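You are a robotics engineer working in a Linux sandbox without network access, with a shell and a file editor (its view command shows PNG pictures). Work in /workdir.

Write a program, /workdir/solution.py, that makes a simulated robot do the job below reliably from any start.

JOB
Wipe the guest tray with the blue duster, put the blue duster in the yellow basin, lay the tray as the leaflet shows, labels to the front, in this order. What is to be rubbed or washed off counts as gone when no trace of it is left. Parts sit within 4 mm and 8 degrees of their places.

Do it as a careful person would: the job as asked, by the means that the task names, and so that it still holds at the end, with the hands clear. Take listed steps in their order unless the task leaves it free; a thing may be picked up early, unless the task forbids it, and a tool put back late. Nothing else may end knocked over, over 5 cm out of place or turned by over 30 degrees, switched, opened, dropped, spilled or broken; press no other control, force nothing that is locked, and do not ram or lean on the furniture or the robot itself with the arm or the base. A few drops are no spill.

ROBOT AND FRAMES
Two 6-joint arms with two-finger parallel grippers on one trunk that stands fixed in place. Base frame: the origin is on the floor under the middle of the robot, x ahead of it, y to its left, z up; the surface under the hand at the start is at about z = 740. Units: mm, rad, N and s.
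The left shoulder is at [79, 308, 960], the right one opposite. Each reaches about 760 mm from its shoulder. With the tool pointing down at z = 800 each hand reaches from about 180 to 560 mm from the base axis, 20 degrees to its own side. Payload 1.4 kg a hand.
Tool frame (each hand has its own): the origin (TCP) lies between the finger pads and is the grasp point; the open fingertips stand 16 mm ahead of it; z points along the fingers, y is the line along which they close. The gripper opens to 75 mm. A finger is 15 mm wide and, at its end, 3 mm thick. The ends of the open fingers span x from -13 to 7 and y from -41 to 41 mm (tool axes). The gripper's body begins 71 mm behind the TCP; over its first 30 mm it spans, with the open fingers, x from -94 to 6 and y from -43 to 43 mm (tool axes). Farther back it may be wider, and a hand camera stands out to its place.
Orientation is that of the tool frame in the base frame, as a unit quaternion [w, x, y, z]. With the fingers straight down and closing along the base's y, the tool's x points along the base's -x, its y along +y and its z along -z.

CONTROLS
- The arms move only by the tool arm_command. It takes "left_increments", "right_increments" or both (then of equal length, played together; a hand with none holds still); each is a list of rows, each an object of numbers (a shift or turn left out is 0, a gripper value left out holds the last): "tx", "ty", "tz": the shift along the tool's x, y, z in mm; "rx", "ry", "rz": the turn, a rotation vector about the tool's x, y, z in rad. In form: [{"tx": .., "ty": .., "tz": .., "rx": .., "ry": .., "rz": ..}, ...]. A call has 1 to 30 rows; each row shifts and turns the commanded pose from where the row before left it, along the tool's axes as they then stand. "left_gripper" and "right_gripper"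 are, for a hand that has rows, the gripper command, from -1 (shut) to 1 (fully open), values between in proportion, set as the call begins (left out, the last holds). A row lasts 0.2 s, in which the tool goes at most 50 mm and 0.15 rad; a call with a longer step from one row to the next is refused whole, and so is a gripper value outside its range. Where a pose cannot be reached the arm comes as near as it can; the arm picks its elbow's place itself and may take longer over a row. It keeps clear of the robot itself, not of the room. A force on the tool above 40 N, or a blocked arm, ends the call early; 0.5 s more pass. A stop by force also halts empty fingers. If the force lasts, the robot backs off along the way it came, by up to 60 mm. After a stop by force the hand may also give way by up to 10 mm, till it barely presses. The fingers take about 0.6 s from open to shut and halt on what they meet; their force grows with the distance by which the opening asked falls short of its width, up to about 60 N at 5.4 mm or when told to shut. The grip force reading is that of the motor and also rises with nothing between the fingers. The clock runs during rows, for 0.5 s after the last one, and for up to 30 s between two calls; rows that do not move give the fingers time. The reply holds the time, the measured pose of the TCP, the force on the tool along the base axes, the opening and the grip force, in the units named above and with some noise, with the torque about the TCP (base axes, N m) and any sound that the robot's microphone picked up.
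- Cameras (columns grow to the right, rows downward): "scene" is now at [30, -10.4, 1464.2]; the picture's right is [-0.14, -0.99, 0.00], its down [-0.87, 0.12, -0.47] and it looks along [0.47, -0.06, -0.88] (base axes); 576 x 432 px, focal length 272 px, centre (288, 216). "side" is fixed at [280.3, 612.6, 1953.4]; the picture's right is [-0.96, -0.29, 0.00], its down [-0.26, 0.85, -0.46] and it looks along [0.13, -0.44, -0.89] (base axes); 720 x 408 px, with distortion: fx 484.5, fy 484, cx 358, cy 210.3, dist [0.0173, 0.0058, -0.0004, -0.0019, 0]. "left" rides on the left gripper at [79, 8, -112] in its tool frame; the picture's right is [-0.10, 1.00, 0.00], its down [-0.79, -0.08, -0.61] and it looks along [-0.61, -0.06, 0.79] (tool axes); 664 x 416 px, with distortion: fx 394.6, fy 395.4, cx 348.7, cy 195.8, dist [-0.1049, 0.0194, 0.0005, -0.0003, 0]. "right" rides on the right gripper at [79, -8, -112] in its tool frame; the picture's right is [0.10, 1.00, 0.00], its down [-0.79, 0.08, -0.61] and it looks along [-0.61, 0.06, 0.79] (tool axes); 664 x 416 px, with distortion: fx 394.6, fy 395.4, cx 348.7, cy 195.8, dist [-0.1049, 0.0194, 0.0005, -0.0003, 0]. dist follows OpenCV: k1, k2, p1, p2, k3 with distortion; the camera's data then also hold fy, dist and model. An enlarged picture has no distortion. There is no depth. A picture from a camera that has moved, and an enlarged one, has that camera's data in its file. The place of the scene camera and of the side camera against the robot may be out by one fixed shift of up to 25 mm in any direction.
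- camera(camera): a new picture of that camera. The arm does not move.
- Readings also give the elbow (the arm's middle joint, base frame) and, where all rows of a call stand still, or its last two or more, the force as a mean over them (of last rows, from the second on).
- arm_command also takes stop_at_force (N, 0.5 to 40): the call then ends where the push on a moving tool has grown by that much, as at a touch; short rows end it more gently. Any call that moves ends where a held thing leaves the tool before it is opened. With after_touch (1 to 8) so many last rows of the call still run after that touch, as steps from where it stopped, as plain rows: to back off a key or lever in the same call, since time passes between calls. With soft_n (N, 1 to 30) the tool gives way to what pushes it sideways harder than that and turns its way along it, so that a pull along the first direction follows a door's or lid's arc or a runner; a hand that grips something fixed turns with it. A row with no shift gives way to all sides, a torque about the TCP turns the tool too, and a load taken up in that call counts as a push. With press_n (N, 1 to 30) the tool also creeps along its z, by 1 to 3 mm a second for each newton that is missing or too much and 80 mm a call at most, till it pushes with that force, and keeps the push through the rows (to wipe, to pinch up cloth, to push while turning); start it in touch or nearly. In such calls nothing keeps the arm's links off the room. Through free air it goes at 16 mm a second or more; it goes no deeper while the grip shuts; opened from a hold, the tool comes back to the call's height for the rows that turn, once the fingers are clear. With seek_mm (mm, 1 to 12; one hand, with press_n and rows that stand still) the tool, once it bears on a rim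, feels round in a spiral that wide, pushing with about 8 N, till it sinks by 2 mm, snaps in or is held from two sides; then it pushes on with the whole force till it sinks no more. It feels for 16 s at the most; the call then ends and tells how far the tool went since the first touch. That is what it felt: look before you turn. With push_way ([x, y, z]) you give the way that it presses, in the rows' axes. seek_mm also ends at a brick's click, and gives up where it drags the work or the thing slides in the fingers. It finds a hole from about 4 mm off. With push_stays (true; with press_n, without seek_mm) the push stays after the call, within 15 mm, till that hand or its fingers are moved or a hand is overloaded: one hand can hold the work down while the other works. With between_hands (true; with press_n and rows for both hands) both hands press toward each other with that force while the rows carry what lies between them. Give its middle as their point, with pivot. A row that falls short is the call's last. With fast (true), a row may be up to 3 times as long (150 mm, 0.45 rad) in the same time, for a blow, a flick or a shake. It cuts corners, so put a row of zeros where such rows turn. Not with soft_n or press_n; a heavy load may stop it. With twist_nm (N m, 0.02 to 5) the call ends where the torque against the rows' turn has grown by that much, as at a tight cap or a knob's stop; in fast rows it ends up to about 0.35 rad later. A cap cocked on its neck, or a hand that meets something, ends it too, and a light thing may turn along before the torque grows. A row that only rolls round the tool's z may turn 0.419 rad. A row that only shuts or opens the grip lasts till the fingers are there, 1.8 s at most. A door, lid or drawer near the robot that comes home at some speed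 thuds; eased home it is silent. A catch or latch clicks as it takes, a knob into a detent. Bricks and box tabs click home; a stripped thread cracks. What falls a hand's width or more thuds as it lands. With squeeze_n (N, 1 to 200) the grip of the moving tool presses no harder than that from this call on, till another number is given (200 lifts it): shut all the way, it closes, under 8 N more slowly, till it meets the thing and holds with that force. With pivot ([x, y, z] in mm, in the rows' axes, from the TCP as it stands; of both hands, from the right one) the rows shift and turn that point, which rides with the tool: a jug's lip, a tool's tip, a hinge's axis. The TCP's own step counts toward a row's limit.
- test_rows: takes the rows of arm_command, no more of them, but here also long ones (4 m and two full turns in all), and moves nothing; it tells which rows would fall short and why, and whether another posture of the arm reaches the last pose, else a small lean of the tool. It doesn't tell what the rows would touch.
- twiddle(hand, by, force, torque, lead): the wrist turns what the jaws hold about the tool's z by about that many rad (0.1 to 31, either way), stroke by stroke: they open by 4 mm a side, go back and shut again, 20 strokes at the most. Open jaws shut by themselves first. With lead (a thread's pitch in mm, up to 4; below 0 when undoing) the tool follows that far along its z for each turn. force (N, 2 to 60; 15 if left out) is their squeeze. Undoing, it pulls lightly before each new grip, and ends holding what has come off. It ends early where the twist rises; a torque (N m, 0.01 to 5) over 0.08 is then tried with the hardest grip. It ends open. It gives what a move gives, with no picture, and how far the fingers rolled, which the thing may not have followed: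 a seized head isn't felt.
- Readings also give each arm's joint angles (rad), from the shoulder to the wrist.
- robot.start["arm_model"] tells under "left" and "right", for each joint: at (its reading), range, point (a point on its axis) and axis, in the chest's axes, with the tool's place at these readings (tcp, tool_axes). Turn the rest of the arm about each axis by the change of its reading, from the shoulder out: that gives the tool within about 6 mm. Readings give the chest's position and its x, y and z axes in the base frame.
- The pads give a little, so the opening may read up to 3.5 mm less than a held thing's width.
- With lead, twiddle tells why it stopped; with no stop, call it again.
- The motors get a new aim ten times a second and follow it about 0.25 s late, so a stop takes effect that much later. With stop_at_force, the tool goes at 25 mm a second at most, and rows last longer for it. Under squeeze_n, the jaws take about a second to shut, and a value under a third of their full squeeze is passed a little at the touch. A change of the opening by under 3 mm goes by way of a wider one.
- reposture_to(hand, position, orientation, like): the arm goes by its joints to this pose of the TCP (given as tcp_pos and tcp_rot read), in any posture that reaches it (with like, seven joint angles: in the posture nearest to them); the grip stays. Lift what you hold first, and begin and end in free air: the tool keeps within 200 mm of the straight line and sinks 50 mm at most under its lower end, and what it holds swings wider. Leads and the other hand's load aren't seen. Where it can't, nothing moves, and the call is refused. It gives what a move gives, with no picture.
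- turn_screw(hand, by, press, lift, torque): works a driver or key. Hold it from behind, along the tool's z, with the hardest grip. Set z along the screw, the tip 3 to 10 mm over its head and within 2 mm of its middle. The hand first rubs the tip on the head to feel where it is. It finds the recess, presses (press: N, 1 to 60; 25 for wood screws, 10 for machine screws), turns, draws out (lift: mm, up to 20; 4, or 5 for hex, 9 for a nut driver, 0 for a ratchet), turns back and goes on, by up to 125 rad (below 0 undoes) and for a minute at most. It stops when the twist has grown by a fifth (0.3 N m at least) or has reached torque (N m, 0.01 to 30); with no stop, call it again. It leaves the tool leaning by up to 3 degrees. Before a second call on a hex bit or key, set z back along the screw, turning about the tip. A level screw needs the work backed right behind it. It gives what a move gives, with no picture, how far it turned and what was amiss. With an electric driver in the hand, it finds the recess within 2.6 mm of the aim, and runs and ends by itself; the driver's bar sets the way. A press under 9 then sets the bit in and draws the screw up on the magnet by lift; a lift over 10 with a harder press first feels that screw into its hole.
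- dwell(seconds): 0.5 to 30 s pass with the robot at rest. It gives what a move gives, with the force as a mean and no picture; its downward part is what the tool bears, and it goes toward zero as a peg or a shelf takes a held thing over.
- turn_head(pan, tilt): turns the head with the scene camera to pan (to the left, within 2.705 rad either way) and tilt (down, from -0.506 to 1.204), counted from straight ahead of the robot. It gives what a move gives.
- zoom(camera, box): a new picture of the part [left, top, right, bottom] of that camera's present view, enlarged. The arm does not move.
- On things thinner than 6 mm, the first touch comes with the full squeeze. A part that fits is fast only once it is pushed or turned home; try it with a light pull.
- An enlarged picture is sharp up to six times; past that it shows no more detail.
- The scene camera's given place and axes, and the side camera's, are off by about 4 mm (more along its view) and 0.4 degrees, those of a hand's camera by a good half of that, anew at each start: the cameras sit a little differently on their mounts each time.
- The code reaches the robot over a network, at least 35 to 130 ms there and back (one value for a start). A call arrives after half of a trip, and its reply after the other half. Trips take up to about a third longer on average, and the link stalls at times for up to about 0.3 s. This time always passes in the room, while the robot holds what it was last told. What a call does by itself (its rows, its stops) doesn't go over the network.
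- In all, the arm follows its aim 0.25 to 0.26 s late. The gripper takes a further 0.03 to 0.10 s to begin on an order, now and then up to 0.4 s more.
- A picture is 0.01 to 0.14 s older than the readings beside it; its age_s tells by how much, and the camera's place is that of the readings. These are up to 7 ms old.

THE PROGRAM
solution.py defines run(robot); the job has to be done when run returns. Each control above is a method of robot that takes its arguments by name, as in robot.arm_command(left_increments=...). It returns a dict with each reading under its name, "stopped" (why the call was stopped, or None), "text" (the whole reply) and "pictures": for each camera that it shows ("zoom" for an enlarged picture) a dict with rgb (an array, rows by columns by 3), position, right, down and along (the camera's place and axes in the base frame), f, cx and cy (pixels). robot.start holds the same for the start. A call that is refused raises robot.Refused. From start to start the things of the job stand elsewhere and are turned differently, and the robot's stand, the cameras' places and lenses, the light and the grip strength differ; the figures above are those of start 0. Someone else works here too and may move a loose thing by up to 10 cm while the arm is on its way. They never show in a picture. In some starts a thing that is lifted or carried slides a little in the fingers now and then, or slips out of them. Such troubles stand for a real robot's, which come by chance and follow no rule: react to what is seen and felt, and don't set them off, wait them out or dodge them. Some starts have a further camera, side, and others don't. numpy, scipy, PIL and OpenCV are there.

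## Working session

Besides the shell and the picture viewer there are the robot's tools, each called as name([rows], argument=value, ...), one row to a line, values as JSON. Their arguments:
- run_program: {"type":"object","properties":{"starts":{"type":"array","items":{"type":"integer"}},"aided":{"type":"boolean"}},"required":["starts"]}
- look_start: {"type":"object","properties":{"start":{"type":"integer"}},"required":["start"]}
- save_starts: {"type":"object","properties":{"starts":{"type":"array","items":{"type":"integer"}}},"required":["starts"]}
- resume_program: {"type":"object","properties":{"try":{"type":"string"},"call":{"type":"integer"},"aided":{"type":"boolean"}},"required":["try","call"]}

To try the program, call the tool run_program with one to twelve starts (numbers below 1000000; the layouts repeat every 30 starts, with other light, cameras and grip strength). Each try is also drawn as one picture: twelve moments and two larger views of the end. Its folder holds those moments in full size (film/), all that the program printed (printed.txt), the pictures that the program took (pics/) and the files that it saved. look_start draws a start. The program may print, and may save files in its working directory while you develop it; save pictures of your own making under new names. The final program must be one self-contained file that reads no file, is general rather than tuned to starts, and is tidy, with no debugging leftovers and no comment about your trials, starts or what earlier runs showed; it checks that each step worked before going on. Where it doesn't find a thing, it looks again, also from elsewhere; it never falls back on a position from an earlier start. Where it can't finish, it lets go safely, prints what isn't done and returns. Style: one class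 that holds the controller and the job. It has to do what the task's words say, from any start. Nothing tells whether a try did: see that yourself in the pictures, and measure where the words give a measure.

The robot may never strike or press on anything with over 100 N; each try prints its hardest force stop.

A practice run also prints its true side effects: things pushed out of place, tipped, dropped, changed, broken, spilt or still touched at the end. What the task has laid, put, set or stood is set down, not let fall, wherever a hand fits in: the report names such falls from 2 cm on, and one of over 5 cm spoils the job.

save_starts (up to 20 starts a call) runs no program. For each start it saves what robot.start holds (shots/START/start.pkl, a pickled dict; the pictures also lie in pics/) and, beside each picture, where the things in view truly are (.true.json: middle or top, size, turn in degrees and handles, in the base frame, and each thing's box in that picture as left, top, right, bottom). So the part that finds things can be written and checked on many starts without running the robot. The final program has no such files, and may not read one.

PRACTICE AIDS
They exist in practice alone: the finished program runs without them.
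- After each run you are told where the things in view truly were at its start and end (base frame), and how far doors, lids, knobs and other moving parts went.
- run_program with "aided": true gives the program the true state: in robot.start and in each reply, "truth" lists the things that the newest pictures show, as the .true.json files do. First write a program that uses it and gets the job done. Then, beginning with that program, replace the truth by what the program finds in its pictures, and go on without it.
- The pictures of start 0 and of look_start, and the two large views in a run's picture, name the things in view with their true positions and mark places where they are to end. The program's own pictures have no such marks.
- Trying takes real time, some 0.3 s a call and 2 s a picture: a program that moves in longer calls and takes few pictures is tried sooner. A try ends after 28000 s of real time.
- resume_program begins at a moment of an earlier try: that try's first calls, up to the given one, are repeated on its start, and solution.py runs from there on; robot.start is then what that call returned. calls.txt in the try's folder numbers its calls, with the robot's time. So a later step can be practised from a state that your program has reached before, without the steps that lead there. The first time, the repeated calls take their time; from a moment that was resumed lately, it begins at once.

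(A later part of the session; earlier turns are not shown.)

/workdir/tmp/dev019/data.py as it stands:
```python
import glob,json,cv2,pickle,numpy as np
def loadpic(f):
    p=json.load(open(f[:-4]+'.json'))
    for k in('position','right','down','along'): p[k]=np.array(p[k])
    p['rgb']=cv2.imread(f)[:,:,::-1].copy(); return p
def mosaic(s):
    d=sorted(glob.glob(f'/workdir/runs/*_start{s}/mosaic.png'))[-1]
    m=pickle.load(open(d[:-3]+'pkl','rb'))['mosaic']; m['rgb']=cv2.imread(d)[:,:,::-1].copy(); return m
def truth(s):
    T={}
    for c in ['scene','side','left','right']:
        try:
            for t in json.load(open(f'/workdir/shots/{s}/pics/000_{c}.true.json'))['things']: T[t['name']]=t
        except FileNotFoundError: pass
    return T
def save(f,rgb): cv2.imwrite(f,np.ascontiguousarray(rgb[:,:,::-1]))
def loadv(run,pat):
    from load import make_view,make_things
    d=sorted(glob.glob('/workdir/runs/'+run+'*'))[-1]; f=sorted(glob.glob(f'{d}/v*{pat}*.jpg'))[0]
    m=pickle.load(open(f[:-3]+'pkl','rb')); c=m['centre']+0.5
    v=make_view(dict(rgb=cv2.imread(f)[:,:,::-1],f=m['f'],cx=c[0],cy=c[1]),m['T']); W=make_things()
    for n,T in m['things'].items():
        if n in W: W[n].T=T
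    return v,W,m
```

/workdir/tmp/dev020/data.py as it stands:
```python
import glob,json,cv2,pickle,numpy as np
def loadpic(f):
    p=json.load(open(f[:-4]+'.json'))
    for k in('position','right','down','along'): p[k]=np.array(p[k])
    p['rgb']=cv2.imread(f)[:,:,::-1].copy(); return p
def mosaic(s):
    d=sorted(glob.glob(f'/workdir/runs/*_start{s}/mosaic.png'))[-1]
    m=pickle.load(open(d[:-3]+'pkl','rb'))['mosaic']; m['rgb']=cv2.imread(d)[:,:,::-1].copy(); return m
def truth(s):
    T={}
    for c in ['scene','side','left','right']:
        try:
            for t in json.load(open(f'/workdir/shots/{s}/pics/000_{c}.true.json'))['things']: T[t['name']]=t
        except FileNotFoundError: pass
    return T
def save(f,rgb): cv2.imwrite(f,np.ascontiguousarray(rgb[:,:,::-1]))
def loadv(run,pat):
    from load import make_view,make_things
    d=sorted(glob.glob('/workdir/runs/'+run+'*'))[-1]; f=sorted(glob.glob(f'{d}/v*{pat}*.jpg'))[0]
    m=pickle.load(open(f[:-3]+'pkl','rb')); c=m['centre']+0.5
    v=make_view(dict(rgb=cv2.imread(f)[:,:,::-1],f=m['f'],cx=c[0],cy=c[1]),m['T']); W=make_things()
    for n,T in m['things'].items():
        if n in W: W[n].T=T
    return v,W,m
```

```bash
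cd /workdir
cat dev/load.py py; grep -n "NAME" tmp/det.py | head -3; cat tmp/det.py | head -40; python3 - <<'E'
import pickle,glob
F=sorted(glob.glob('/workdir/runs/020_start1/v*scene.pkl'))
print(len(F))
m=pickle.load(open(F[-1],'rb'))
for k,v in m['truth'].items(): print(k,v)
E
for s in 0 1 5 6 7 13 14 15 16 17; do echo == $s; tail -n 4 runs/020_start$s/printed.txt | cut -c1-400; done
```

```text
import os,sys,pickle
sys.path.insert(0,'/workdir/dev')
for _f in ('geom','shapes','parts','vision','detect','labels','cloth','arm','track','plan','viz'):
    if os.path.exists(f'/workdir/dev/{_f}.py'): exec(compile(open(f'/workdir/dev/{_f}.py').read(),f'/workdir/dev/{_f}.py','exec'))
from data import *
np.set_printoptions(precision=2,suppress=True,linewidth=200)
#!/bin/bash
cd /workdir/dev; PYTHONPATH=/workdir/dev:$PYTHONPATH OPENBLAS_NUM_THREADS=1 exec python3 "$@"
2:NAME={'guest tray':'tray','teak bottle stand':'bottle stand','teak carton rack':'carton rack','dental kit carton':'dental kit','vanity kit carton':'vanity kit','shower cap carton':'shower cap','grey soap dish':'soap dish','wrapped guest soap':'soap','teak coaster':'coaster','tooth glass':'glass','shampoo miniature':'shampoo','conditioner miniature':'conditioner','shower gel miniature':'shower gel','body lotion miniature':'body lotion','basin':'basin'}
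13:        if n not in NAME: continue
14:        c=np.array(t.get('centre',t.get('top'))[:2]); C=[o for o in W.values() if (o.name==NAME[n] or NAME[n] in('coaster','glass') and NAME[n] in o.name) and o.T is not None]
from load import *
NAME={'guest tray':'tray','teak bottle stand':'bottle stand','teak carton rack':'carton rack','dental kit carton':'dental kit','vanity kit carton':'vanity kit','shower cap carton':'shower cap','grey soap dish':'soap dish','wrapped guest soap':'soap','teak coaster':'coaster','tooth glass':'glass','shampoo miniature':'shampoo','conditioner miniature':'conditioner','shower gel miniature':'shower gel','body lotion miniature':'body lotion','basin':'basin'}
def survey(s):
    m=mosaic(s); v=make_view(m,shifted(given_pose(m),[0,0,0])); W=make_things(); t0=time.time()
    maps=colour_maps(v); find_tray(v,maps,W['tray']); t1=time.time()
    known=lambda:[t for t in W.values() if t.T is not None]
    find_leaflet(v,W['leaflet']); find(v,maps,[W['basin']],known()); t2=time.time()
    find(v,maps,[t for t in W.values() if t.T is None and t.name not in ('leaflet','duster')],known()); t3=time.time()
    return v,W,(t1-t0,t2-t1,t3-t2)
def compare(s,W):
    A=[];B=[];N=[];Y=[]
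    for n,t in truth(s).items():
        if n not in NAME: continue
        c=np.array(t.get('centre',t.get('top'))[:2]); C=[o for o in W.values() if (o.name==NAME[n] or NAME[n] in('coaster','glass') and NAME[n] in o.name) and o.T is not None]
        if not C: continue
        o=min(C,key=lambda o:np.linalg.norm(o.T[:2,3]-c)); A.append(o.T[:2,3]);B.append(c);N.append(o.name);Y.append(0 if o.shape.turns==ROUND else np.degrees(wrap(heading(o.T)-np.radians(t['yaw']),np.pi)))
    A=np.array(A);B=np.array(B); d=B-A; ok=np.linalg.norm(d-np.median(d,0),axis=1)<12
    a=A-A[ok].mean(0); b=B-B[ok].mean(0); z=((b[ok]@[1,1j])*np.conj(a[ok]@[1,1j])).sum(); e=np.abs((b@[1,1j])-(a@[1,1j])*z/abs(z))
    return 'shift %s scale %.4f rms %.1f'%(np.median(d,0).round(),abs(z)/(a[ok]**2).sum(),np.sqrt((e[ok]**2).mean())),[(n,round(x,1),round(y)) for n,x,y in zip(N,e.tolist(),Y) if x>2.5 or abs(y)>2.5]
if __name__=='__main__':
  for s in map(int,sys.argv[1:]):
    v,W,t=survey(s); print(s,round(sum(t)),'missing',[o.name for o in W.values() if o.T is None and o.name!='duster'],*compare(s,W),flush=True)
    pickle.dump((v.T,{n:(o.T,getattr(o,'info',None)) for n,o in W.items()}),open(f'/workdir/tmp/w{s}.pkl','wb'))
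18
blue duster {'name': 'blue duster', 'centre': [343.0, -211.0, 753.0], 'corners': [[390.0, -260.0, 762.0], [391.0, -162.0, 747.0], [292.0, -162.0, 757.0], [304.0, -264.0, 751.0]], 'top_z': 771.0}
guest tray {'name': 'guest tray', 'centre': [386.0, 133.0, 750.0], 'size': [354.0, 258.0, 20.0], 'yaw': -88.0, 'tilt': 0, 'foot_top_z': [740.0, 760.0]}
basin {'name': 'basin', 'top': [346.0, -211.0, 744.0], 'size': [184.0, 164.0], 'yaw': -85.0}
teak bottle stand {'name': 'teak bottle stand', 'centre': [384.0, 191.0, 756.0], 'size': [192.0, 52.0, 24.0], 'yaw': -88.0, 'tilt': 0, 'foot_top_z': [744.0, 768.0]}
shampoo miniature {'name': 'shampoo miniature', 'centre': [383.0, 261.0, 797.0], 'size': [35.0, 35.0, 95.0], 'yaw': -85.0, 'tilt': 0, 'foot_top_z': [750.0, 845.0]}
conditioner miniature {'name': 'conditioner miniature', 'centre': [383.0, 215.0, 797.0], 'size': [35.0, 35.0, 95.0], 'yaw': -90.0, 'tilt': 0, 'foot_top_z': [750.0, 845.0]}
shower gel miniature {'name': 'shower gel miniature', 'centre': [386.0, 169.0, 797.0], 'size': [35.0, 35.0, 95.0], 'yaw': -88.0, 'tilt': 0, 'foot_top_z': [750.0, 845.0]}
body lotion miniature {'name': 'body lotion miniature', 'centre': [388.0, 123.0, 797.0], 'size': [35.0, 35.0, 95.0], 'yaw': -86.0, 'tilt': 0, 'foot_top_z': [750.0, 845.0]}
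teak carton rack {'name': 'teak carton rack', 'centre': [470.0, 194.0, 759.0], 'size': [192.0, 40.0, 30.0], 'yaw': -87.0, 'tilt': 0, 'foot_top_z': [744.0, 774.0]}
dental kit carton {'name': 'dental kit carton', 'centre': [466.0, 254.0, 800.0], 'size': [45.0, 22.0, 100.0], 'yaw': -86.0, 'tilt': 0, 'foot_top_z': [750.0, 850.0]}
vanity kit carton {'name': 'vanity kit carton', 'centre': [470.0, 194.0, 787.0], 'size': [45.0, 22.0, 75.0], 'yaw': -87.0, 'tilt': 0, 'foot_top_z': [750.0, 825.0]}
shower cap carton {'name': 'shower cap carton', 'centre': [473.0, 133.0, 787.0], 'size': [45.0, 22.0, 75.0], 'yaw': -87.0, 'tilt': 0, 'foot_top_z': [750.0, 825.0]}
grey soap dish {'name': 'grey soap dish', 'centre': [308.0, 188.0, 753.0], 'size': [86.0, 58.0, 18.0], 'yaw': 93.0, 'tilt': 0, 'foot_top_z': [744.0, 762.0]}
wrapped guest soap {'name': 'wrapped guest soap', 'centre': [308.0, 187.0, 759.0], 'size': [58.0, 38.0, 22.0], 'yaw': -87.0, 'tilt': 0, 'foot_top_z': [748.0, 770.0]}
teak coaster {'name': 'teak coaster', 'centre': [448.0, 21.0, 752.0], 'size': [60.0, 60.0, 16.0], 'yaw': 47.0, 'tilt': 0, 'foot_top_z': [744.0, 760.0]}
tooth glass {'name': 'tooth glass', 'centre': [450.0, 22.0, 793.0], 'size': [54.0, 53.0, 85.0], 'yaw': -44.0, 'tilt': 0, 'foot_top_z': [750.0, 835.0]}
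== 0
marks 0 []
LATE
1808 s; tries 24112323113000000
Not done: laying the bottle stand, laying the conditioner, laying the shower gel, laying the shampoo, laying the body lotion, laying the soap, laying the back glass, laying the front glass, laying the back cover, laying the front cover
== 1
marks 72 [ 8. 11. 14. 17. 59.]
marks 0 []
1440 s; tries 11212231112231311
Not done: laying the back coaster, laying the back glass
== 5
marks 72 [ 8. 10. 12. 16. 58.]
marks 0 []
1356 s; tries 11212112112271211
Not done: laying the soap dish, laying the soap
== 6
marks 0 []
LATE
1810 s; tries 12411341537493100
Not done: laying the soap dish, laying the back coaster, laying the front coaster, laying the soap, laying the back glass, laying the front glass, laying the back cover, laying the front cover
== 7
marks 72 [ 8. 11. 13. 17. 59.]
marks 0 []
1507 s; tries 11911221211921112
Not done: laying the soap dish, laying the front coaster, laying the body lotion, laying the soap, laying the front glass
== 13
marks 72 [ 7.  9. 11. 14. 51.]
marks 0 []
1720 s; tries 11319111111122010
Not done: laying the front coaster, laying the front glass, laying the front cover
== 14
marks 72 [ 7.  9. 12. 14. 53.]
marks 0 []
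1449 s; tries 11312221421292211
Not done: laying the soap dish, laying the soap
== 15
marks 72 [ 8. 10. 13. 16. 53.]
marks 0 []
1312 s; tries 21115122121211229
Not done: laying the front cover
== 16
marks 0 []
LATE
1818 s; tries 18113111900000000
Not done: laying the bottle stand, laying the soap dish, laying the conditioner, laying the shower gel, laying the shampoo, laying the body lotion, laying the soap, laying the back glass, laying the front glass, laying the back cover, laying the front cover
== 17
marks 72 [ 7.  9. 10. 13. 47.]
marks 0 []
1720 s; tries 21119122111121010
Not done: laying the front coaster, laying the front glass, laying the front cover
```

```bash
cd /workdir && cat tmp/tr.py | head -30; ./py ../tmp/et.py 020 1 back_coaster back_glass back_cover front_coaster front_glass | tail -45; grep -n "lay( back cover\|lay( front cover\|lay( back glass" runs/020_start1/trace.txt
```

```text
import re,sys
run,s=sys.argv[1:3]
a=int(sys.argv[3]) if len(sys.argv)>3 else 0
b=int(sys.argv[4]) if len(sys.argv)>4 else 10**9
L=open(f'/workdir/runs/{run}_start{s}/trace.txt').read().split('\n')
out=[];last=''
for i,l in enumerate(L,1):
    if not a<=i<=b: continue
    m=re.match(r'  look (v\d+)|  overview (v\d+)',l)
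    if m: last=m.group(1) or m.group(2)
    t=None
    if l.startswith('lay('): t=f'\n{i} {l[5:-2].upper()}:'
    elif l.startswith('take('): t='T['+re.sub(r'take\( [a-z ]+ <| to \[.*','',l).replace('cost ','c').replace('left','L').replace('right','R').replace('set aside','aside')+']'
    elif l.startswith('put('): t='P['+('lay' if '<lay' in l else 'aside')+']'
    elif 'take -> False' in l: t='Tx'+last
    elif 'enter -> False' in l: t='ex'
    elif 'enter -> True' in l: t='E'
    elif 'inspect -> False' in l: t='ix'+last
    elif 'sight -> False' in l: t='sx'+last
    elif l.startswith('survey'): t='S'
    elif l.startswith('visit'): t='V'
    elif 'FORGET' in l: t='F('+l.split('FORGET ')[1].split(' [')[0]+last+')'
    elif 'LYING' in l: t='LYING'+last
    elif 'LAID' in l: t=('NOT' if 'NOT' in l else 'OK')+re.sub(r'\s+',' ',l[l.index('['):]).replace('. ',' ')+last
    elif l.startswith('give_back'): t='GIVEBACK'
    elif 'left the' in l or 'slip' in l or 'thud' in l.lower(): t='<<'+l[-60:]+'>>'
    if t: out.append(t)
print(' '.join(out))
v002_scene.pkl back coa E[267.4 132.3 8 87.3] back coa T[267 134 8 -67 0] back gla E[500 35.6 42.5 87.3] back gla T[500 39 43 4 0] back cov E[410 112.7 7.9 87.3] front co E[292.2 334.2 8 87.3] front co T[267 134 8 -67 0] front gl E[79.1 222.1 42.5 87.3] front gl T[500 39 43 4 0]
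v053_right_back_ back coa E[112.2 49.6 36.8 -74.9] back coa T[112 50 37 -49 2] front co T[112 50 37 -49 2]
v054_right_back_ back coa E[117.2 49 14.1 -74.9] back coa T[117 50 14 -49 1] front co T[117 50 14 -49 1]
v055_right_back_ back coa E[117.4 51.8 14.7 -75.7] back coa T[117 52 14 -50 1] front co T[117 52 14 -50 1]
v056_right_back_ back coa E[116.2 50 12 -77.9] back coa T[116 51 12 -49 0] front co T[116 51 12 -49 0]
v060_right_front front co E[275.9 317.5 8 87.3]
v062_right_front front co E[119.3 -44.5 33.2 44.8]
v063_right_front front co E[121.3 -45.5 12.1 44.9]
v064_right_front front co E[119.3 -45.9 13.5 44.6]
v065_right_front front co E[118 -45 12 46.8]
v159_right_back_ back gla E[114.6 47.6 80.3 -60.1] back gla T[114 48 80 37 1] front gl T[114 48 80 37 1]
v160_right_back_ back gla E[119.9 49.1 63.2 -60.4] back gla T[120 50 63 37 5] front gl T[120 50 63 37 5]
v161_right_back_ back coa E[119.5 50.1 12 -77.9] back coa T[119 51 12 -49 0] back gla E[117.2 51.1 53 -60 ] back gla T[117 52 53 37 0] front co T[119 51 12 -49 0] front gl T[117 52 53 37 0]
v162_right_back_ back gla E[118.6 50.2 54.9 -57.5] back gla T[118 51 55 40 1] front gl T[118 51 55 40 1]
v163_right_back_ back gla E[119.3 51.2 50.5 -59.6] back gla T[119 52 53 38 0] front gl T[119 52 53 38 0]
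v167_left_front_ front gl E[-3.2 228.9 26.3 80.4]
v168_left_front_ front gl E[-1.9 231.3 26.3 81.3]
v169_left_front_ front gl E[-359.1 -119.6 58.9 -32.9]
v170_left_front_ front gl E[-353.2 -115.9 42.5 -32.6]
v173_left_front_ front gl E[119.1 -48.5 82.9 45.3]
v174_left_front_ front gl E[117.1 -46 68.9 45.3]
v175_left_front_ front gl E[116.9 -45.6 52.8 44.8]
v177_left_front_ front gl E[117.7 -46.1 50.5 43.5]
v179_right_back_ back cov E[409 111.2 7.9 87.3]
v181_right_back_ back cov E[116 52.9 124.1 -44.8]
v182_right_back_ back cov E[115.1 45.7 109.9 -43.9]
v183_right_back_ back coa E[118 49.6 12 -77.9] back gla E[117.8 51.5 50.5 -59.6] back gla T[117 53 53 39 0] back cov E[116.7 52.1 91.1 -45 ] front gl T[117 53 53 39 0]
v185_right_back_ back coa T[115 55 12 -46 0] back gla E[114.9 54.8 50.5 -59.6] back gla T[114 56 53 41 0] back cov E[115.5 55.9 122.6 -44.9] front co T[115 55 12 -46 0] front gl T[114 56 53 41 0]
v186_right_back_ back cov E[111.1 51.6 112.8 -44.4]
v187_right_back_ back coa T[114 57 12 -47 0] back gla E[113.7 57.1 50.5 -59.6] back gla T[113 59 53 40 0] back cov E[117.4 58.4 114.7 -45.1] front co T[114 57 12 -47 0] front gl T[113 59 53 40 0]
v188_right_back_ back gla E[113.5 58.8 50.5 -59.6] back gla T[113 60 53 43 0] back cov E[111.1 56.2 110.1 -44.9] front gl T[113 60 53 43 0]
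v189_right_back_ back coa T[114 58 12 -45 0] back cov E[112.8 61.3 110.8 -44.7] front co T[114 58 12 -45 0]
v190_right_back_ back cov E[113.3 60.5 95 -45.1]
v192_right_back_ back cov E[113.1 60.6 90.1 -46.1]
954:lay( back glass )
1099:lay( back cover )
1210:lay( front cover )
```

```bash
cd /workdir && sed -n 1099,1260p runs/020_start1/trace.txt | cut -c1-210
```

```text
lay( back cover )
take( back cover <lay right cost 0.8 w59 op75/75 tilt10 to [438.  14. 822.]> )
  #799 1313.6 arm right_i=27 tcp [ 517. -235.  894.] lag [-19.  18.   9. -22.   5.  -7.] F [-4.6, 0.3, -0.3] gap 72.4 
  look v179_right_back_cover <sup 0.77 n222 [ 0.4 -0.1  2.5] [-0. -4. -0.]>  back cover:1.13[-0.6  0.2] front cover:1.16[-2.2  0.3] 
  #801 1315.7 arm right_g=1.0 right_i=7 tcp [ 518. -263.  790.] lag [-27.  33.   1.  -9. -15. -21.] F [0.2, 0.1, 0.4] gap 75.1 
  look v180_right_back_cover <sup 0.81 n128 [ 0.2 -0.4 -0.1] [ 0. -1. -0.]>  back cover:1.12[ 0.2 -0.4] 
  #803 1317.0 arm right_i=3 tcp [ 518. -267.  769.] lag [-24.  31.  -3.  -4.  -6. -13.] F [0.5, 0.0, 0.5] gap 75.1 
  #804 1318.0 arm right_i=2 tcp [ 517. -268.  768.] lag [-23.  30.  -5.  -1.  -6. -10.] F [0.2, -0.8, 0.1] gap 75.1 
  #805 1318.9 arm right_i=2 tcp [ 516. -268.  766.] lag [-20.  28.  -4.  -2.   7.  -4.] F [-1.3, 0.6, -0.3] gap 75.1 
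  #806 1319.9 arm right_i=2 tcp [ 515. -267.  764.] lag [-18.  24.  -3.  -3.   3. -15.] F [-1.9, 0.3, -0.2] gap 75.1 
 settle -> 3
  #807 1321.9 arm squeeze=9.0 right_g=-1.0 right_i=2 tcp [ 515. -267.  764.] lag [-17.  23.  -2.  -3.   2. -13.] F [-1.6, 0.4, 0.7] gap 58.9 
 take -> True
put( <lay right cost 0.2 w59 op59/75 tilt9 to [438.  14. 822.]> )
  #808 1328.5 arm right_i=30 tcp [ 471. -113.  897.] lag [  280.     1.   136.  -129.   101. -1064.] F [0.9, 0.3, 0.8] gap 58.9 
  #809 1332.0 arm right_i=15 tcp [449.  12. 880.] lag [-14. -14.  70. -50.  -1. -13.] F [-1.2, -1.7, -0.7] gap 58.9 
  look v181_right_back_cover <sup 0.73 n740 [-0.2  0.2  0.1] [-0. -2.  2.]>  back glass:1.31[0.6 0.4] 
 fit_grip -> [<sup 0.77 n56 [-0.3  0.3 -0.3] [-5. -9.  0.]> <sup 0.76 n56 [-0.2  0.3 -0.2] [ -9. -14.   0.]>]
enter( right <lay right cost 0.2 w59 op59/75 tilt9 to [438.  14. 822.]>  )
  #811 1334.6 arm right_i=9 tcp [440.  13. 865.] lag [-16. -32.  35. -24.  -0.   3.] F [1.3, 1.2, -0.4] gap 58.9 
  look v182_right_back_cover <sup 0.78 n667 [-0.3  0.4  0.2] [ 1. -1.  0.]>  back glass:1.04[-0.2 -0.1] 
 fit_grip -> [<sup 0.66 n56 [-0.1  0.3 -0.5] [-4. -8. -1.]> <sup 0.66 n56 [-0.2  0.3 -0.7] [-5. -8. -1.]>]
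  #813 1335.8 arm right_i=2 tcp [440.  12. 873.] lag [-13.  -2.  32. -19.   4.  -1.] F [-1.3, -1.0, 0.0] gap 58.9 
  #814 1336.8 arm right_i=2 tcp [441.  11. 870.] lag [-27.  -9.  37. -25. -22. -13.] F [-1.3, -0.4, 0.4] gap 58.9 
  #815 1337.8 arm right_i=2 tcp [442.  10. 871.] lag [-19.  -3.  34. -19.   0.  -3.] F [-1.1, -1.3, -0.5] gap 58.9 
 settle -> 3
  #816 1342.9 arm right_i=23 tcp [450.  10. 847.] lag [-24. -12.  48. -31. -20. -13.] F [-1.9, -2.2, -0.8] gap 58.9 
 enter -> True
 insert -> True
  #817 1343.9 arm right_i=2 tcp [450.   9. 848.] lag [-22. -41.  59. -43. -14.  -8.] F [2.2, 2.7, -1.2] gap 58.9 
  look v183_right_back_cover <sup 0.75 n609 [ 0.8 -0.2  0.4] [ 1. -1. -1.]>  back glass:1.60[0.8 1.5] 
 fit_grip -> [<sup 0.79 n56 [-0.6  0.4 -0.4] [-6. -9.  0.]> <sup 0.80 n56 [-0.6  0.4 -0.5] [-10. -11.   1.]>]
  #819 1345.1 arm right_i=2 tcp [453.  11. 854.] lag [-20.  -6.  44. -28. -13.  -5.] F [0.5, 0.4, 0.2] gap 58.9 
  #820 1346.1 arm right_i=2 tcp [452.  11. 853.] lag [-18.  -6.  44. -25.  -6. -15.] F [-0.6, -1.1, 0.3] gap 58.9 
  #821 1347.0 arm right_i=2 tcp [451.  10. 846.] lag [-19.  -8.  46. -22. -10.  -1.] F [-0.2, 0.0, 0.0] gap 58.9 
 settle -> 3
  look v184_right_back_cover <sup 0.77 n586 [ 0.4 -0.2 -0. ] [ 1. -1. -0.]>  back glass:1.52[0.2 0.4] 
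 fit_grip -> [<sup 0.79 n56 [-0.5  0.4 -0.4] [-6. -9.  0.]> <sup 0.79 n56 [-0.5  0.4 -0.3] [-11. -13.   1.]>]
  #823 1348.4 arm right_i=3 tcp [452.  12. 854.] lag [-20. -33.  59. -40. -16.  -3.] F [-0.7, -0.1, -0.5] gap 58.9 
  #824 1350.0 arm right_i=5 tcp [452.  13. 851.] lag [-19. -45.  62. -42.  -2. -19.] F [0.1, 2.1, -0.7] gap 58.9 
  #825 1351.0 arm right_i=2 tcp [451.  13. 858.] lag [-19. -14.  52. -30. -18.  -3.] F [-1.6, -0.6, -0.5] gap 58.9 
 settle -> 3
 line_up -> False
 put -> False
put( <lay right cost 0.2 w59 op59/75 tilt8 to [440.  16. 822.]> )
  #826 1352.8 arm right_i=6 tcp [454.  10. 878.] lag [-21.  -8.  47. -32.   1. -12.] F [1.6, 0.3, 0.6] gap 58.9 
  look v185_right_back_cover <sup 0.70 n730 [-0.1  0.3 -0.4] [ 1. -1. -0.]>  back coaster:0.43[0. 0.] back glass:1.33[3.  2.6] 
 fit_grip -> [<sup 0.80 n56 [-0.2  0.3 -0.2] [-5. -9. -0.]> <sup 0.80 n56 [-0.2  0.3 -0.1] [ -9. -14.   0.]>]
enter( right <lay right cost 0.2 w59 op59/75 tilt8 to [440.  16. 822.]>  )
  #828 1355.2 arm right_i=8 tcp [446.  16. 868.] lag [-11. -37.  49. -34.   8.   1.] F [1.8, 2.4, 0.1] gap 58.9 
  look v186_right_back_cover <sup 0.75 n645 [-0.3  0.   0.2] [1. 1. 1.]>  back coaster:0.28[0. 0.] back glass:1.21[0.3 0. ] 
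 fit_grip -> [<sup 0.62 n56 [-0.2  0.3 -0.5] [-5. -9. -1.]> <sup 0.62 n56 [-0.3  0.4 -0.6] [ -6. -10.  -1.]>]
  #830 1356.4 arm right_i=2 tcp [445.  14. 871.] lag [-16. -15.  35. -21.  -7.  -6.] F [-1.2, -1.4, 0.5] gap 58.9 
  #831 1357.3 arm right_i=2 tcp [445.  15. 869.] lag [-19.  -3.  37. -21.  -7.  -6.] F [-1.2, -1.0, -0.6] gap 58.9 
  #832 1358.3 arm right_i=2 tcp [447.  13. 869.] lag [-22. -16.  30. -19. -17. -13.] F [-1.8, -1.1, -1.3] gap 58.9 
 settle -> 3
  #833 1363.5 arm right_i=23 tcp [458.  16. 858.] lag [-24.  11.  30. -13. -33. -12.] F [-1.3, -1.1, 0.5] gap 58.9 
 enter -> True
  #834 1364.6 arm right_i=2 tcp [462.  20. 874.] lag [-19. -34.  45. -23. -10.  -8.] F [0.8, 1.5, 0.2] gap 58.9 
enter( right <lay right cost 0.2 w59 op59/75 tilt8 to [440.  16. 822.]>  )
  #835 1366.8 arm right_i=8 tcp [456.   6. 867.] lag [-25. -33.  38. -24. -20. -13.] F [1.6, 1.2, -0.4] gap 58.9 
  look v187_right_back_cover <sup 0.71 n790 [ 0.3 -0.3  0.4] [ 3.  2. -2.]>  back coaster:0.38[0. 0.] back glass:1.43[1.9 1.3] 
 fit_grip -> [<sup 0.72 n53 [-0.2  0.3  0.3] [ 6. 17.  4.]> <sup 0.76 n54 [-0.5  0.6 -0.7] [19. 46. 11.]>]
  #837 1368.0 arm right_i=2 tcp [456.   6. 865.] lag [-22.  -7.  38. -19.   0.  -3.] F [-0.1, -0.2, 0.8] gap 58.9 
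  #838 1369.0 arm right_i=2 tcp [457.   7. 868.] lag [-20. -18.  39. -16.  -8. -10.] F [-1.8, -1.1, -0.3] gap 58.9 
  #839 1369.9 arm right_i=2 tcp [457.   7. 869.] lag [-18. -16.  45. -23.  -8.  -8.] F [2.2, 1.0, 0.3] gap 58.9 
 settle -> 3
  #840 1374.5 arm right_i=20 tcp [458.  17. 858.] lag [-14.   6.  42. -23.  -7.   1.] F [-1.3, -1.3, 2.3] gap 58.9 
 enter -> True
  #841 1375.4 arm right_i=2 tcp [462.  22. 876.] lag [-19. -41.  69. -39.  -8. -10.] F [-0.7, 0.0, -0.2] gap 58.9 
enter( right <lay right cost 0.2 w59 op59/75 tilt8 to [440.  16. 822.]>  )
  #842 1377.2 arm right_i=6 tcp [451.  16. 865.] lag [-14. -44.  53. -34.   1.  -2.] F [1.2, 0.8, 0.5] gap 58.9 
  look v188_right_back_cover <sup 0.78 n606 [-0.3  0.2 -0.2] [-1. -1.  3.]>  back coaster:0.45[0. 0.] back glass:1.19[1.7 0.2] 
 fit_grip -> [<sup 0.58 n55 [-0.2  0.2  0.1] [3. 7. 1.]> <sup 0.61 n41 [ 1.5 -0.6 -1. ] [ 90. 173.  13.]>]
  #844 1378.4 arm right_i=2 tcp [450.  15. 865.] lag [-17. -21.  33. -20.  -8.  -6.] F [-1.0, -0.1, 0.4] gap 58.9 
  #845 1379.4 arm right_i=2 tcp [452.  15. 865.] lag [-24. -22.  37. -25. -17. -13.] F [-1.2, -1.4, 0.1] gap 58.9 
  #846 1380.3 arm right_i=2 tcp [452.  14. 867.] lag [-26. -21.  42. -22. -23. -18.] F [-0.4, -0.8, -1.4] gap 58.9 
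 settle -> 3
  #847 1383.9 arm right_i=15 tcp [461.  16. 858.] lag [-25.  -2.  52. -28. -39. -19.] F [-1.4, -1.3, 1.8] gap 58.9 
 enter -> True
  #848 1384.9 arm right_i=2 tcp [464.  20. 870.] lag [-23. -45.  53. -28. -13.  -9.] F [-0.7, -1.1, -0.1] gap 58.9 
enter( right <lay right cost 0.2 w59 op59/75 tilt8 to [440.  16. 822.]>  )
  #849 1386.6 arm right_i=6 tcp [459.  11. 865.] lag [-27. -45.  58. -37. -23. -15.] F [0.9, 1.5, 0.4] gap 58.9 
  look v189_right_back_cover <sup 0.73 n678 [ 0.3 -0.4  0.1] [ 1.  0. -3.]>  back coaster:0.26[0. 0.] back glass:1.50[0.1 0.2] 
 fit_grip -> [<sup 0.65 n53 [-0.3  0.4  0.4] [ 4. 11.  2.]> <sup 0.75 n53 [-0.2  0.5 -0.5] [24. 56.  8.]>]
  #851 1388.1 arm right_i=3 tcp [457.  12. 868.] lag [-17. -21.  47. -23.  -1.  -4.] F [-0.8, -0.7, -0.2] gap 58.9 
  #852 1389.0 arm right_i=2 tcp [458.  11. 868.] lag [-20. -23.  56. -31.   0. -13.] F [1.1, 0.5, 0.1] gap 58.9 
  #853 1390.0 arm right_i=2 tcp [456.   9. 866.] lag [-19. -22.  51. -29. -10. -11.] F [0.9, -0.5, -0.1] gap 58.9 
 settle -> 3
  #854 1393.6 arm right_i=15 tcp [456.  15. 850.] lag [-15.  -6.  40. -22.   5.  -3.] F [-0.9, -0.9, 0.1] gap 58.9 
 enter -> True
 insert -> True
  #855 1394.5 arm right_i=2 tcp [457.  14. 850.] lag [-14. -22.  53. -38.   1.  -8.] F [-1.6, -2.1, -0.5] gap 58.9 
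  look v190_right_back_cover <sup 0.79 n561 [-0.2  0.3  0.1] [ 1. -1.  1.]>  back coaster:0.43[0. 0.] 
 fit_grip -> [<sup 0.62 n57 [-0.2 -0.1  0.2] [2. 7. 0.]> <sup 0.69 n55 [ 0.3 -0.3 -0.4] [31. 63.  2.]>]
  #857 1395.7 arm right_i=2 tcp [456.  15. 849.] lag [-20.  -7.  47. -32. -19.  -0.] F [0.5, 0.2, 0.7] gap 58.9 
  #858 1396.7 arm right_i=2 tcp [457.  14. 851.] lag [-18. -22.  46. -23. -10. -11.] F [0.1, 0.6, 0.4] gap 58.9 
  #859 1397.6 arm right_i=2 tcp [458.  13. 850.] lag [-19.  -6.  47. -32. -10.  -1.] F [-0.5, -0.5, 0.4] gap 58.9 
 settle -> 3
  look v191_right_back_cover <sup 0.79 n561 [ 0.5 -0.3 -0.5] [-0. -2. -1.]>  back coaster:0.42[0. 0.] back glass:1.66[-0.1 -0.1] 
 fit_grip -> [<sup 0.59 n56 [-0.5  0.1  0.4] [3. 8. 1.]> <sup 0.68 n53 [ 0.1 -0.2 -0.1] [30. 65.  3.]>]
  #861 1398.8 arm right_i=2 tcp [458.  13. 849.] lag [-21.  -9.  47. -31.  -2.  -2.] F [-1.3, -1.4, 0.3] gap 58.9 
  #862 1399.8 arm right_i=2 tcp [458.  13. 850.] lag [-20. -23.  45. -26.  -9. -12.] F [-1.0, -2.0, 0.0] gap 58.9 
  #863 1400.7 arm right_i=2 tcp [458.  13. 849.] lag [-20.  -8.  48. -32. -10.  -2.] F [-1.6, -1.1, -0.4] gap 58.9 
 settle -> 3
 line_up -> True
  #864 1401.9 arm right_g=1.0 right_i=2 tcp [459.  13. 850.] lag [-20.  -8.  48. -32. -10.  -2.] F [-1.2, -1.8, -0.1] gap 75.2 
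  #865 1402.8 arm right_i=2 tcp [460.  14. 869.] lag [-19. -47.  50. -32. -10.  -2.] F [1.4, 0.5, -0.1] gap 75.2 
  look v192_right_back_cover <sup 0.72 n700 [-0.  -0.5  0.3] [ 2.  0. -1.]>  back cover:0.88[ 0.1 -0.6] 
 put -> True
 LAID back cover [-0.3  1.7  0. ] due [10.3  5.9] 1.1
lay( front cover )
take( front cover <lay right cost 1.7 w59 op75/75 tilt25 to [341.  12. 822.]> )
  #867 1406.2 arm right_i=13 tcp [ 614. -280.  889.] lag [-27.   5.  31. -32.   3. -14.] F [0.8, 1.1, 0.0] gap 75.2 
  look v193_right_front_cover <sup 0.75 n101 [1.4 0.6 1.7] [ 2. -6. -1.]>  front cover:1.24[1.6 0.6] 
  #869 1408.5 arm right_g=1.0 right_i=8 tcp [ 641. -305.  785.] lag [-25.  33. -12.   7. -15. -13.] F [-2.8, -0.9, -0.1] gap 75.2 
  look v194_right_front_cover <sup 0.99 n49 [ 0.8 -0.3 -0.8] [ 1. -0.  0.]>  front cover:1.23[ 2.1 -0.4] 
  #871 1410.0 arm right_i=4 tcp [ 642. -306.  767.] lag [-26.   1.  45. -33.   1. -13.] F [-2.4, -0.6, 0.2] gap 75.2 
  #872 1411.1 arm right_i=2 tcp [ 644. -305.  764.] lag [-23.  -8.  37. -19.  -8.  -9.] F [2.3, 0.9, -1.8] gap 75.2 
  #873 1412.0 arm right_i=2 tcp [ 643. -306.  768.] lag [-26. -24.  72. -42. -18. -18.] F [-0.6, -0.6, 0.4] gap 75.2 
  #874 1413.0 arm right_i=2 tcp [ 642. -305.  764.] lag [-22.  -1.  21. -19. -10. -10.] F [0.8, 0.2, -0.4] gap 75.2 
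 settle -> 3
  #875 1415.2 arm squeeze=9.0 right_g=-1.0 right_i=2 tcp [ 642. -305.  764.] lag [-22.  -3.  25. -19. -10. -10.] F [-0.4, -0.6, 0.2] gap 58.8 
 take -> True
put( <lay right cost 0.4 w59 op59/75 tilt24 to [341.  12. 822.]> )
  #876 1421.8 arm right_i=30 tcp [422. -47. 903.] lag [  80.  -59.  341. -106. -233.  892.] F [3.1, 1.4, 0.6] gap 58.8 
  #877 1424.5 arm right_i=11 tcp [347.  13. 884.] lag [-19.  12.  34. -24. -16. -12.] F [0.3, -0.6, 0.6] gap 58.8 
  look v195_right_front_cover <sup 0.75 n497 [ 0.8 -1.2 -0.9] [-1.  2. -1.]>  
 fit_grip -> [<sup 0.54 n34 [-0.4  0.3 -0.9] [ 6.  4. -0.]> <sup 0.41 n58 [  2.7  -4.9 -29.6] [163. 110.   2.]>]
enter( right <lay right cost 0.4 w59 op59/75 tilt24 to [341.  12. 822.]>  )
  #879 1426.3 arm right_i=5 tcp [340.  16. 868.] lag [-18. -26.  36. -25.   2.  -5.] F [1.2, 0.6, 0.1] gap 58.8 
  look v196_right_front_cover <sup 0.72 n518 [0.  0.6 0.5] [3. 3. 1.]>  
 fit_grip -> [<sup 0.81 n34 [-0.3  0.1 -1.1] [5. 4. 0.]> <sup 0.84 n34 [-0.1  0.  -2.1] [-23. -15.  -2.]>]
 settle -> 0
  #881 1430.0 arm right_i=14 tcp [349.   9. 851.] lag [-27.  12.  18.  -5. -23. -25.] F [-0.3, 0.2, 0.5] gap 58.8 
 enter -> True
 insert -> True
  #882 1430.9 arm right_i=2 tcp [347.   9. 849.] lag [-26.   6.  19.  -9. -22. -20.] F [0.4, 0.1, -0.2] gap 58.8 
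  look v197_right_front_cover <sup 0.76 n415 [ 0.6 -0.8 -0.3] [-1.  2. -2.]>  
 fit_grip -> [<sup 0.43 n34 [-0.6  0.4 -1. ] [ 6.  5. -0.]> <sup 0.49 n34 [-0.4  0.4 -2.1] [2. 1. 0.]>]
 settle -> 0
 line_up -> True
  #884 1432.3 arm right_g=1.0 right_i=2 tcp [348.   9. 849.] lag [-24.   7.  19.  -9. -23. -20.] F [-0.1, -1.0, 0.8] gap 74.7 
  #885 1433.3 arm right_i=2 tcp [347.   9. 864.] lag [-22. -27.  13.   1.  -8.  -9.] F [0.4, -0.4, -1.5] gap 74.7 
  look v198_right_front_cover <sup 0.72 n487 [ 0.  -0.2 -0.2] [-1.  2.  0.]>  back coaster:0.26[0. 0.] front cover:0.68[ 0.4 -0. ] 
 put -> True
 LAID front cover [-0.  -0.1  0. ] due [-1.7  1.4] 0.0
survey( )
  #887 1440.0 arm right_i=29 tcp [-154. -506.  946.] lag [ -2.  33. -26. -13.  15.  21.] F [0.4, 0.8, -0.2] gap 74.7 
  overview v199_scene
   fit back coaster <sup 0.82 n56 [8.3 3.9 0. ] [-0.  0.  0.]>
   fit back glass <sup 0.51 n86 [-5.8 -3.8 -0. ] [ 0. -0. -0.]>
   fit back cover <sup 0.79 n77 [-2.2 -0.2  0. ] [ 0. -0. -0.]>
```

```bash
cd /workdir && cat > tmp/lagt.py <<'E'
import re,sys,numpy as np
np.set_printoptions(precision=0,suppress=True,linewidth=200)
run=sys.argv[1]
for s in sys.argv[2:]:
  for side in ('left','right'):
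    R=[]
    for l in open(f'/workdir/runs/{run}_start{s}/trace.txt'):
        m=re.match(r'  #(\d+) ([\d.]+) (arm|rep) (.*) lag \[([^]]*)\]',l)
        if m and side in m.group(4):
            v=np.array(m.group(5).split(),float)
            if m.group(3)=='rep': R.append((int(m.group(1)),None))
            elif np.abs(v).max()<150: R.append((int(m.group(1)),v))
    out=[];buf=[]
    for n,v in R:
        if v is None: out.append(f'REP{n}');continue
        buf.append(v)
        if len(buf)==25: out.append(f'{n}:'+re.sub(r'\s+',',',str(np.median(buf,0)).replace('.','').replace('[ ','[').replace('[ ','[')).replace('[,','[')); buf=[]
    print(s,side,*out)
E
python3 tmp/lagt.py 020 1 5 13 17
```

```text
1 left REP1 120:[4,9,10,-13,6,5] REP204 206:[3,20,-8,-2,-2,-1] 340:[2,7,10,-8,-5,3] 374:[4,-10,23,-17,2,3] 407:[4,-16,26,-16,3,5] 440:[5,-12,25,-19,1,2] 505:[6,-5,16,-12,-2,8] 542:[4,-9,16,-12,1,7] REP577 591:[6,-5,11,-14,-3,10] REP649 668:[-1,17,-7,-2,-4,-3] REP732 753:[1,7,4,-8,2,1]
1 right REP3 137:[6,17,3,-14,5,6] 256:[-6,-4,25,-20,0,-2] REP266 694:[0,-1,6,-9,2,0] 804:[-10,4,-2,-3,-6,-6] 837:[-19,-9,38,-24,-7,-8] 867:[-20,-21,47,-29,-9,-8]
5 left REP1 209:[-1,3,-1,-5,-1,-3] 246:[0,-6,4,-10,-5,0] 319:[1,7,1,-5,-3,0] 363:[2,-12,14,-12,3,-1] 398:[1,-5,13,-15,1,1] 430:[-1,-13,18,-10,2,5] 535:[0,-10,14,-12,1,3] 570:[0,-1,8,-9,-2,0] 610:[1,-12,13,-12,11,3] 654:[3,-8,8,-16,-5,3] 770:[3,-2,10,-13,4,4] 818:[1,13,8,-21,10,0]
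5 right REP3 113:[0,23,0,-7,1,-8] 282:[0,10,-1,3,1,7] 486:[0,6,-9,4,0,3] 697:[-1,2,-11,4,0,1] 733:[1,-4,-9,3,0,5] 881:[3,-1,-8,-4,-3,4]
13 left REP1 184:[-3,11,-2,-4,-2,0] 223:[-5,1,2,-6,-3,1] 393:[-3,12,-6,-5,-4,-1] 548:[-6,8,-10,-4,-7,-1] 580:[-5,-8,5,0,-2,2] 617:[-4,-1,11,-5,-1,4] 667:[-4,-10,14,-7,-2,1] 705:[-1,-16,15,-6,1,3] 754:[-4,-14,18,-9,0,-1]
13 right REP3 81:[6,25,-3,-1,5,5] 271:[3,17,12,-15,-2,6] REP309 343:[2,0,8,-10,-1,3] 457:[1,11,-12,-5,2,-4] 811:[4,2,-9,-3,2,2] 904:[4,0,-12,6,-6,3]
17 left REP1 183:[-3,16,-2,-9,-1,-1] 222:[-3,-2,-4,-2,0,-3] 378:[4,13,-10,-8,-6,-2] 492:[4,12,0,-10,-2,-1] 540:[7,-2,8,-6,-1,4] 578:[4,4,11,-15,-2,3] 623:[7,-6,18,-7,-2,4] 661:[5,-1,11,-9,-2,3] 703:[6,6,7,-9,-5,4] 767:[6,-4,8,-8,-2,3]
17 right REP3 65:[10,14,7,-8,2,4] 232:[12,7,8,-1,4,13] REP249 REP251 REP260 REP262 REP264 REP266 REP268 REP270 REP275 REP280 356:[6,13,-11,-1,3,1] 789:[0,16,-15,0,0,-1] 871:[-2,6,-18,7,-2,2]
```

```bash
cd /workdir && grep -E "^  #(6[7-9][0-9]|7[0-9][0-9]|80[0-9]) " runs/020_start1/trace.txt | grep "right" | cut -c1-150 | sed 's/F \[.*\] gap/gap/' | head -60; head -c 1500 runs/020_start1/calls.txt; ls runs/020_start1 | grep -v "^v" | head
```

```text
  #694 1158.2 arm right_i=26 tcp [ 449. -357.  879.] lag [ -4.  18. -22.  -2.  -7.   5.] gap 75.3 
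  #696 1160.0 arm right_g=1.0 right_i=5 tcp [ 442. -357.  846.] lag [-13.  22.  -9.   2.   1.  -3.] gap 75.3 
  #698 1161.3 arm right_i=3 tcp [ 442. -357.  818.] lag [-16.  24. -10.   2.   3. -14.] gap 75.3 
  #699 1162.2 arm right_i=2 tcp [ 443. -359.  818.] lag [-16.   2.  -5.  -5.   1. -12.] gap 75.3 
  #700 1163.0 arm right_i=1 tcp [ 443. -360.  818.] lag [-12.   4.  -8.   5.   5.  -5.] gap 75.3 
  #701 1165.7 arm squeeze=20.0 right_g=-1.0 right_i=2 tcp [ 442. -360.  817.] lag [-14.   4. -11.   8.   3.  -7.] gap 52.2 
  #702 1170.5 arm right_i=21 tcp [440.  18. 856.] lag [ -9.   6.   5.  -8. -11.  -5.] gap 52.2 
  #704 1172.5 arm right_i=6 tcp [442.   9. 838.] lag [-13. -31.  11. -18. -20. -16.] gap 52.2 
  #706 1173.6 arm right_i=2 tcp [442.   9. 838.] lag [-10. -33.  -2.  -3. -21.  -6.] gap 52.2 
  #707 1174.6 arm right_i=2 tcp [442.  10. 839.] lag [ -9. -35.  -1.  -1. -18.   0.] gap 52.2 
  #708 1175.5 arm right_i=2 tcp [442.  11. 842.] lag [-10. -35.   5.  -8. -20.  -6.] gap 52.2 
  #709 1179.7 arm right_i=18 tcp [443.  16. 829.] lag [-4.  6. -9.  6.  5. -6.] gap 52.2 
  #710 1180.5 arm right_i=1 tcp [443.  16. 828.] lag [ -5.   0.   6.  -6.   1. -13.] gap 52.2 
  #712 1181.7 arm right_i=2 tcp [442.  15. 830.] lag [ -9. -12.   4.  -6.  -1. -17.] gap 52.2 
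  #713 1182.7 arm right_i=2 tcp [441.  15. 830.] lag [ -8.  -9.  -6.   1.  -5. -16.] gap 52.2 
  #714 1183.7 arm right_i=2 tcp [441.  15. 831.] lag [-10. -13.   3.  -8. -19.  -3.] gap 52.2 
  #716 1184.6 arm right_i=1 tcp [441.  15. 831.] lag [ -9. -12.  -2.  -1. -10.  -8.] gap 52.2 
  #717 1185.4 arm right_i=1 tcp [441.  15. 832.] lag [ -8. -12.   4.  -8.  -6.  -1.] gap 52.2 
  #718 1186.3 arm right_i=2 tcp [443.  15. 831.] lag [ -9.   8.  -2.  -1. -20.  -3.] gap 52.2 
  #719 1187.5 arm right_g=0.93 right_i=2 tcp [442.  16. 831.] lag [ -8.   8.  -1.  -3. -13.  -3.] gap 72.4 
  #720 1188.7 arm right_i=3 tcp [445.  17. 865.] lag [ -7. -29.   2.   7.  -6.  -5.] gap 72.4 
  #722 1195.5 arm right_i=30 tcp [-158. -513.  950.] lag [  0.  19. -21.  -2.   8.  19.] gap 72.4 
  #799 1313.6 arm right_i=27 tcp [ 517. -235.  894.] lag [-19.  18.   9. -22.   5.  -7.] gap 72.4 
  #801 1315.7 arm right_g=1.0 right_i=7 tcp [ 518. -263.  790.] lag [-27.  33.   1.  -9. -15. -21.] gap 75.1 
  #803 1317.0 arm right_i=3 tcp [ 518. -267.  769.] lag [-24.  31.  -3.  -4.  -6. -13.] gap 75.1 
  #804 1318.0 arm right_i=2 tcp [ 517. -268.  768.] lag [-23.  30.  -5.  -1.  -6. -10.] gap 75.1 
  #805 1318.9 arm right_i=2 tcp [ 516. -268.  766.] lag [-20.  28.  -4.  -2.   7.  -4.] gap 75.1 
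  #806 1319.9 arm right_i=2 tcp [ 515. -267.  764.] lag [-18.  24.  -3.  -3.   3. -15.] gap 75.1 
  #807 1321.9 arm squeeze=9.0 right_g=-1.0 right_i=2 tcp [ 515. -267.  764.] lag [-17.  23.  -2.  -3.   2. -13.] gap 58.9 
  #808 1328.5 arm right_i=30 tcp [ 471. -113.  897.] lag [  280.     1.   136.  -129.   101. -1064.] gap 58.9 
  #809 1332.0 arm right_i=15 tcp [449.  12. 880.] lag [-14. -14.  70. -50.  -1. -13.] gap 58.9 
1 0.8 s reposture_to
2 5.3 s arm_command
3 6.1 s reposture_to
4 10.7 s arm_command
5 11.8 s turn_head
6 11.8 s camera
7 11.9 s zoom
8 11.9 s zoom
9 12.0 s zoom
10 12.0 s zoom
11 12.1 s zoom
12 12.2 s zoom
13 12.2 s zoom
14 12.2 s zoom
15 12.3 s zoom
16 12.4 s zoom
17 12.4 s zoom
18 12.5 s zoom
19 16.4 s zoom
20 24.6 s arm_command
21 25.6 s arm_command
22 25.6 s zoom
23 28.9 s arm_command
24 28.9 s zoom
25 32.4 s arm_command
26 32.4 s zoom
27 37.2 s arm_command
28 37.2 s zoom
29 39.3 s arm_command
30 39.4 s zoom
31 40.8 s arm_command
32 42.8 s arm_command
33 48.4 s arm_command
34 48.4 s zoom
35 55.1 s arm_command
36 61.7 s arm_command
37 68.2 s arm_command
38 73.4 s arm_command
39 78.0 s arm_command
40 78.0 s zoom
41 84.7 s arm_command
42 91.3 s arm_command
43 97.8 s arm_command
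44 101.8 s arm_command
45 107.4 s arm_command
46 107.4 s zoom
47 114.2 s arm_command
48 120.8 s arm_command
49 127.3 s arm_command
50 133.7 s arm_command
51 139.9 s arm_command
52 139.9 s zoom
53 146.8 s arm_command
54 153.4 s arm_command
55 159.9 s arm_command
56 165.5 s arm_command
57 171.5 s arm_command
58 171.5 s zoom
59 173.0 s arm_command
60 174.3 s arm_command
61 175.3 s arm_command
62 175.3 s zoom
63 182.0 s arm_command
64 182.9 s arm_command
65 183.0 s zoom
66 183.0 s zoom
67 183.1 s zoom
68 183.1 s zoom
69 183.2 s zoom
70 183.2 s zoom
71 183.3 s zoom
72 183.4 s zoom
73 183.4 s zoom
74 183.5 s zoom
75 183.5 s zoom
76 183.6 s zoom
77 190.8 s arm_command
78 192.1 s arm_command
79 192.2 s zoom
80calls.txt
end.pkl
film
film.png
pics
printed.txt
solution.py
trace.txt
```

```bash
cd /workdir && cat tmp/ov.py; grep -n "look v05[0-9]\|take(\|take ->\|settle" runs/020_start15/trace.txt | sed -n 1,60p | awk -F: '$1>250 && $1<420' | cut -c1-200; ./py ../tmp/ov.py 020 0.75 15:050 15:051 15:054 13:063
```

```text
# usage: ov.py run scale pat...  overlay model on saved views
from load import *
run=sys.argv[1]; s=float(sys.argv[2]); I=[]
for p in sys.argv[3:]:
    r=run
    if ':' in p: r,p=run+'_start'+p.split(':')[0],p.split(':')[1]
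    d=f'/workdir/runs/{r}'; f=sorted(glob.glob(f'{d}/v*{p}*.jpg'))[0]
    m=pickle.load(open(f[:-3]+'pkl','rb')); c=m['centre']+0.5
    v=make_view(dict(rgb=cv2.imread(f)[:,:,::-1],f=m['f'],cx=c[0],cy=c[1]),m['T']); W=make_things()
    for n,T in m['things'].items(): W[n].T=T
    if m.get('held'): W[m['held']].T=m['tool']@m['grip']
    th=[t for t in W.values() if t.T is not None]
    sc=th+([Record(T=m['tool'],shape=hand_shape(m['gap']))] if 'tool' in m else [])
    im=(255*(v.rgb/255)**0.75).astype('u1'); e=visible_edges(v,th,sc)
    im=cv2.resize(im,None,fx=s,fy=s,interpolation=cv2.INTER_CUBIC if s>1 else cv2.INTER_AREA)
    for u in e.pixels:
        c=((u+0.5)*s-0.5)*16; cv2.circle(im,(int(c[0]),int(c[1])),12,(255,0,0),-1,cv2.LINE_AA,4)
    cv2.putText(im,r[4:]+' '+os.path.basename(f)[:-4],(4,14),0,0.5,(255,0,255),1,cv2.LINE_AA); I.append(im)
save('/workdir/tmp/a.png',sheet(I,1700))
255: settle -> 3
259: settle -> 1
267:take( front coaster <lay right cost 3.4 w60 op75/75 tilt30 to [ 375. -139.  744.]> )
269:  look v050_right_front_coaster <sup 0.73 n567 [ 1.2 -0.1  0.3] [-1. -2. -3.]>  front coaster:1.09[-0.3 -0.2] 
271:  look v051_right_front_coaster <sup 0.72 n214 [11.3  1.9 15.6] [  9. -32.  -0.]>  front coaster:1.08[-0.1 -0. ] 
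276: settle -> 3
280: take -> False
286:take( front coaster <lay right cost 3.6 w60 op75/75 tilt30 to [ 375. -139.  744.]> )
288:  look v053_right_front_coaster <sup 0.73 n575 [-10.   -2.3 -12.7] [-11.  34.  -0.]>  front coaster:1.08[ 0.3 -1.8] 
290:  look v054_right_front_coaster <sup 0.77 n195 [16.2  2.6 22.2] [ 14. -59.   3.]>  front coaster:1.06[0.3 0.3] 
292: settle -> 0
296: take -> False
302:take( front coaster <lay right cost 3.6 w60 op75/75 tilt30 to [ 375. -139.  744.]> )
304:  look v056_right_front_coaster <sup 0.71 n552 [-17.6  -3.1 -19.4] [-19.  63.  -3.]>  front coaster:1.09[-0.3 -0.6] 
306:  look v057_right_front_coaster <sup 0.70 n233 [9.7 1.7 8. ] [  5. -20.   0.]>  front coaster:1.08[-0.  -0.6] 
310: settle -> 2
314: take -> False
320:take( front coaster <lay right cost 3.5 w60 op75/75 tilt30 to [ 375. -139.  744.]> )
322:  look v059_right_front_coaster <sup 0.73 n571 [-2.2 -1.  -4.8] [-5. 14. -1.]>  front coaster:1.07[-0.2  0.6] 
327: settle -> 1
329: take -> True
341: settle -> 3
347: settle -> 3
355:take( front coaster <lay right cost 2.8 w60 op75/75 tilt0 to [ 375. -139.  744.]> )
361: settle -> 0
363: take -> True
371: settle -> 0
388:take( vanity kit <lay left cost 2.4 w45 op59/65 tilt20 to [500.  41. 749.]> )
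396: settle -> 0
398: take -> True
409: settle -> 2
418: settle -> 0
```

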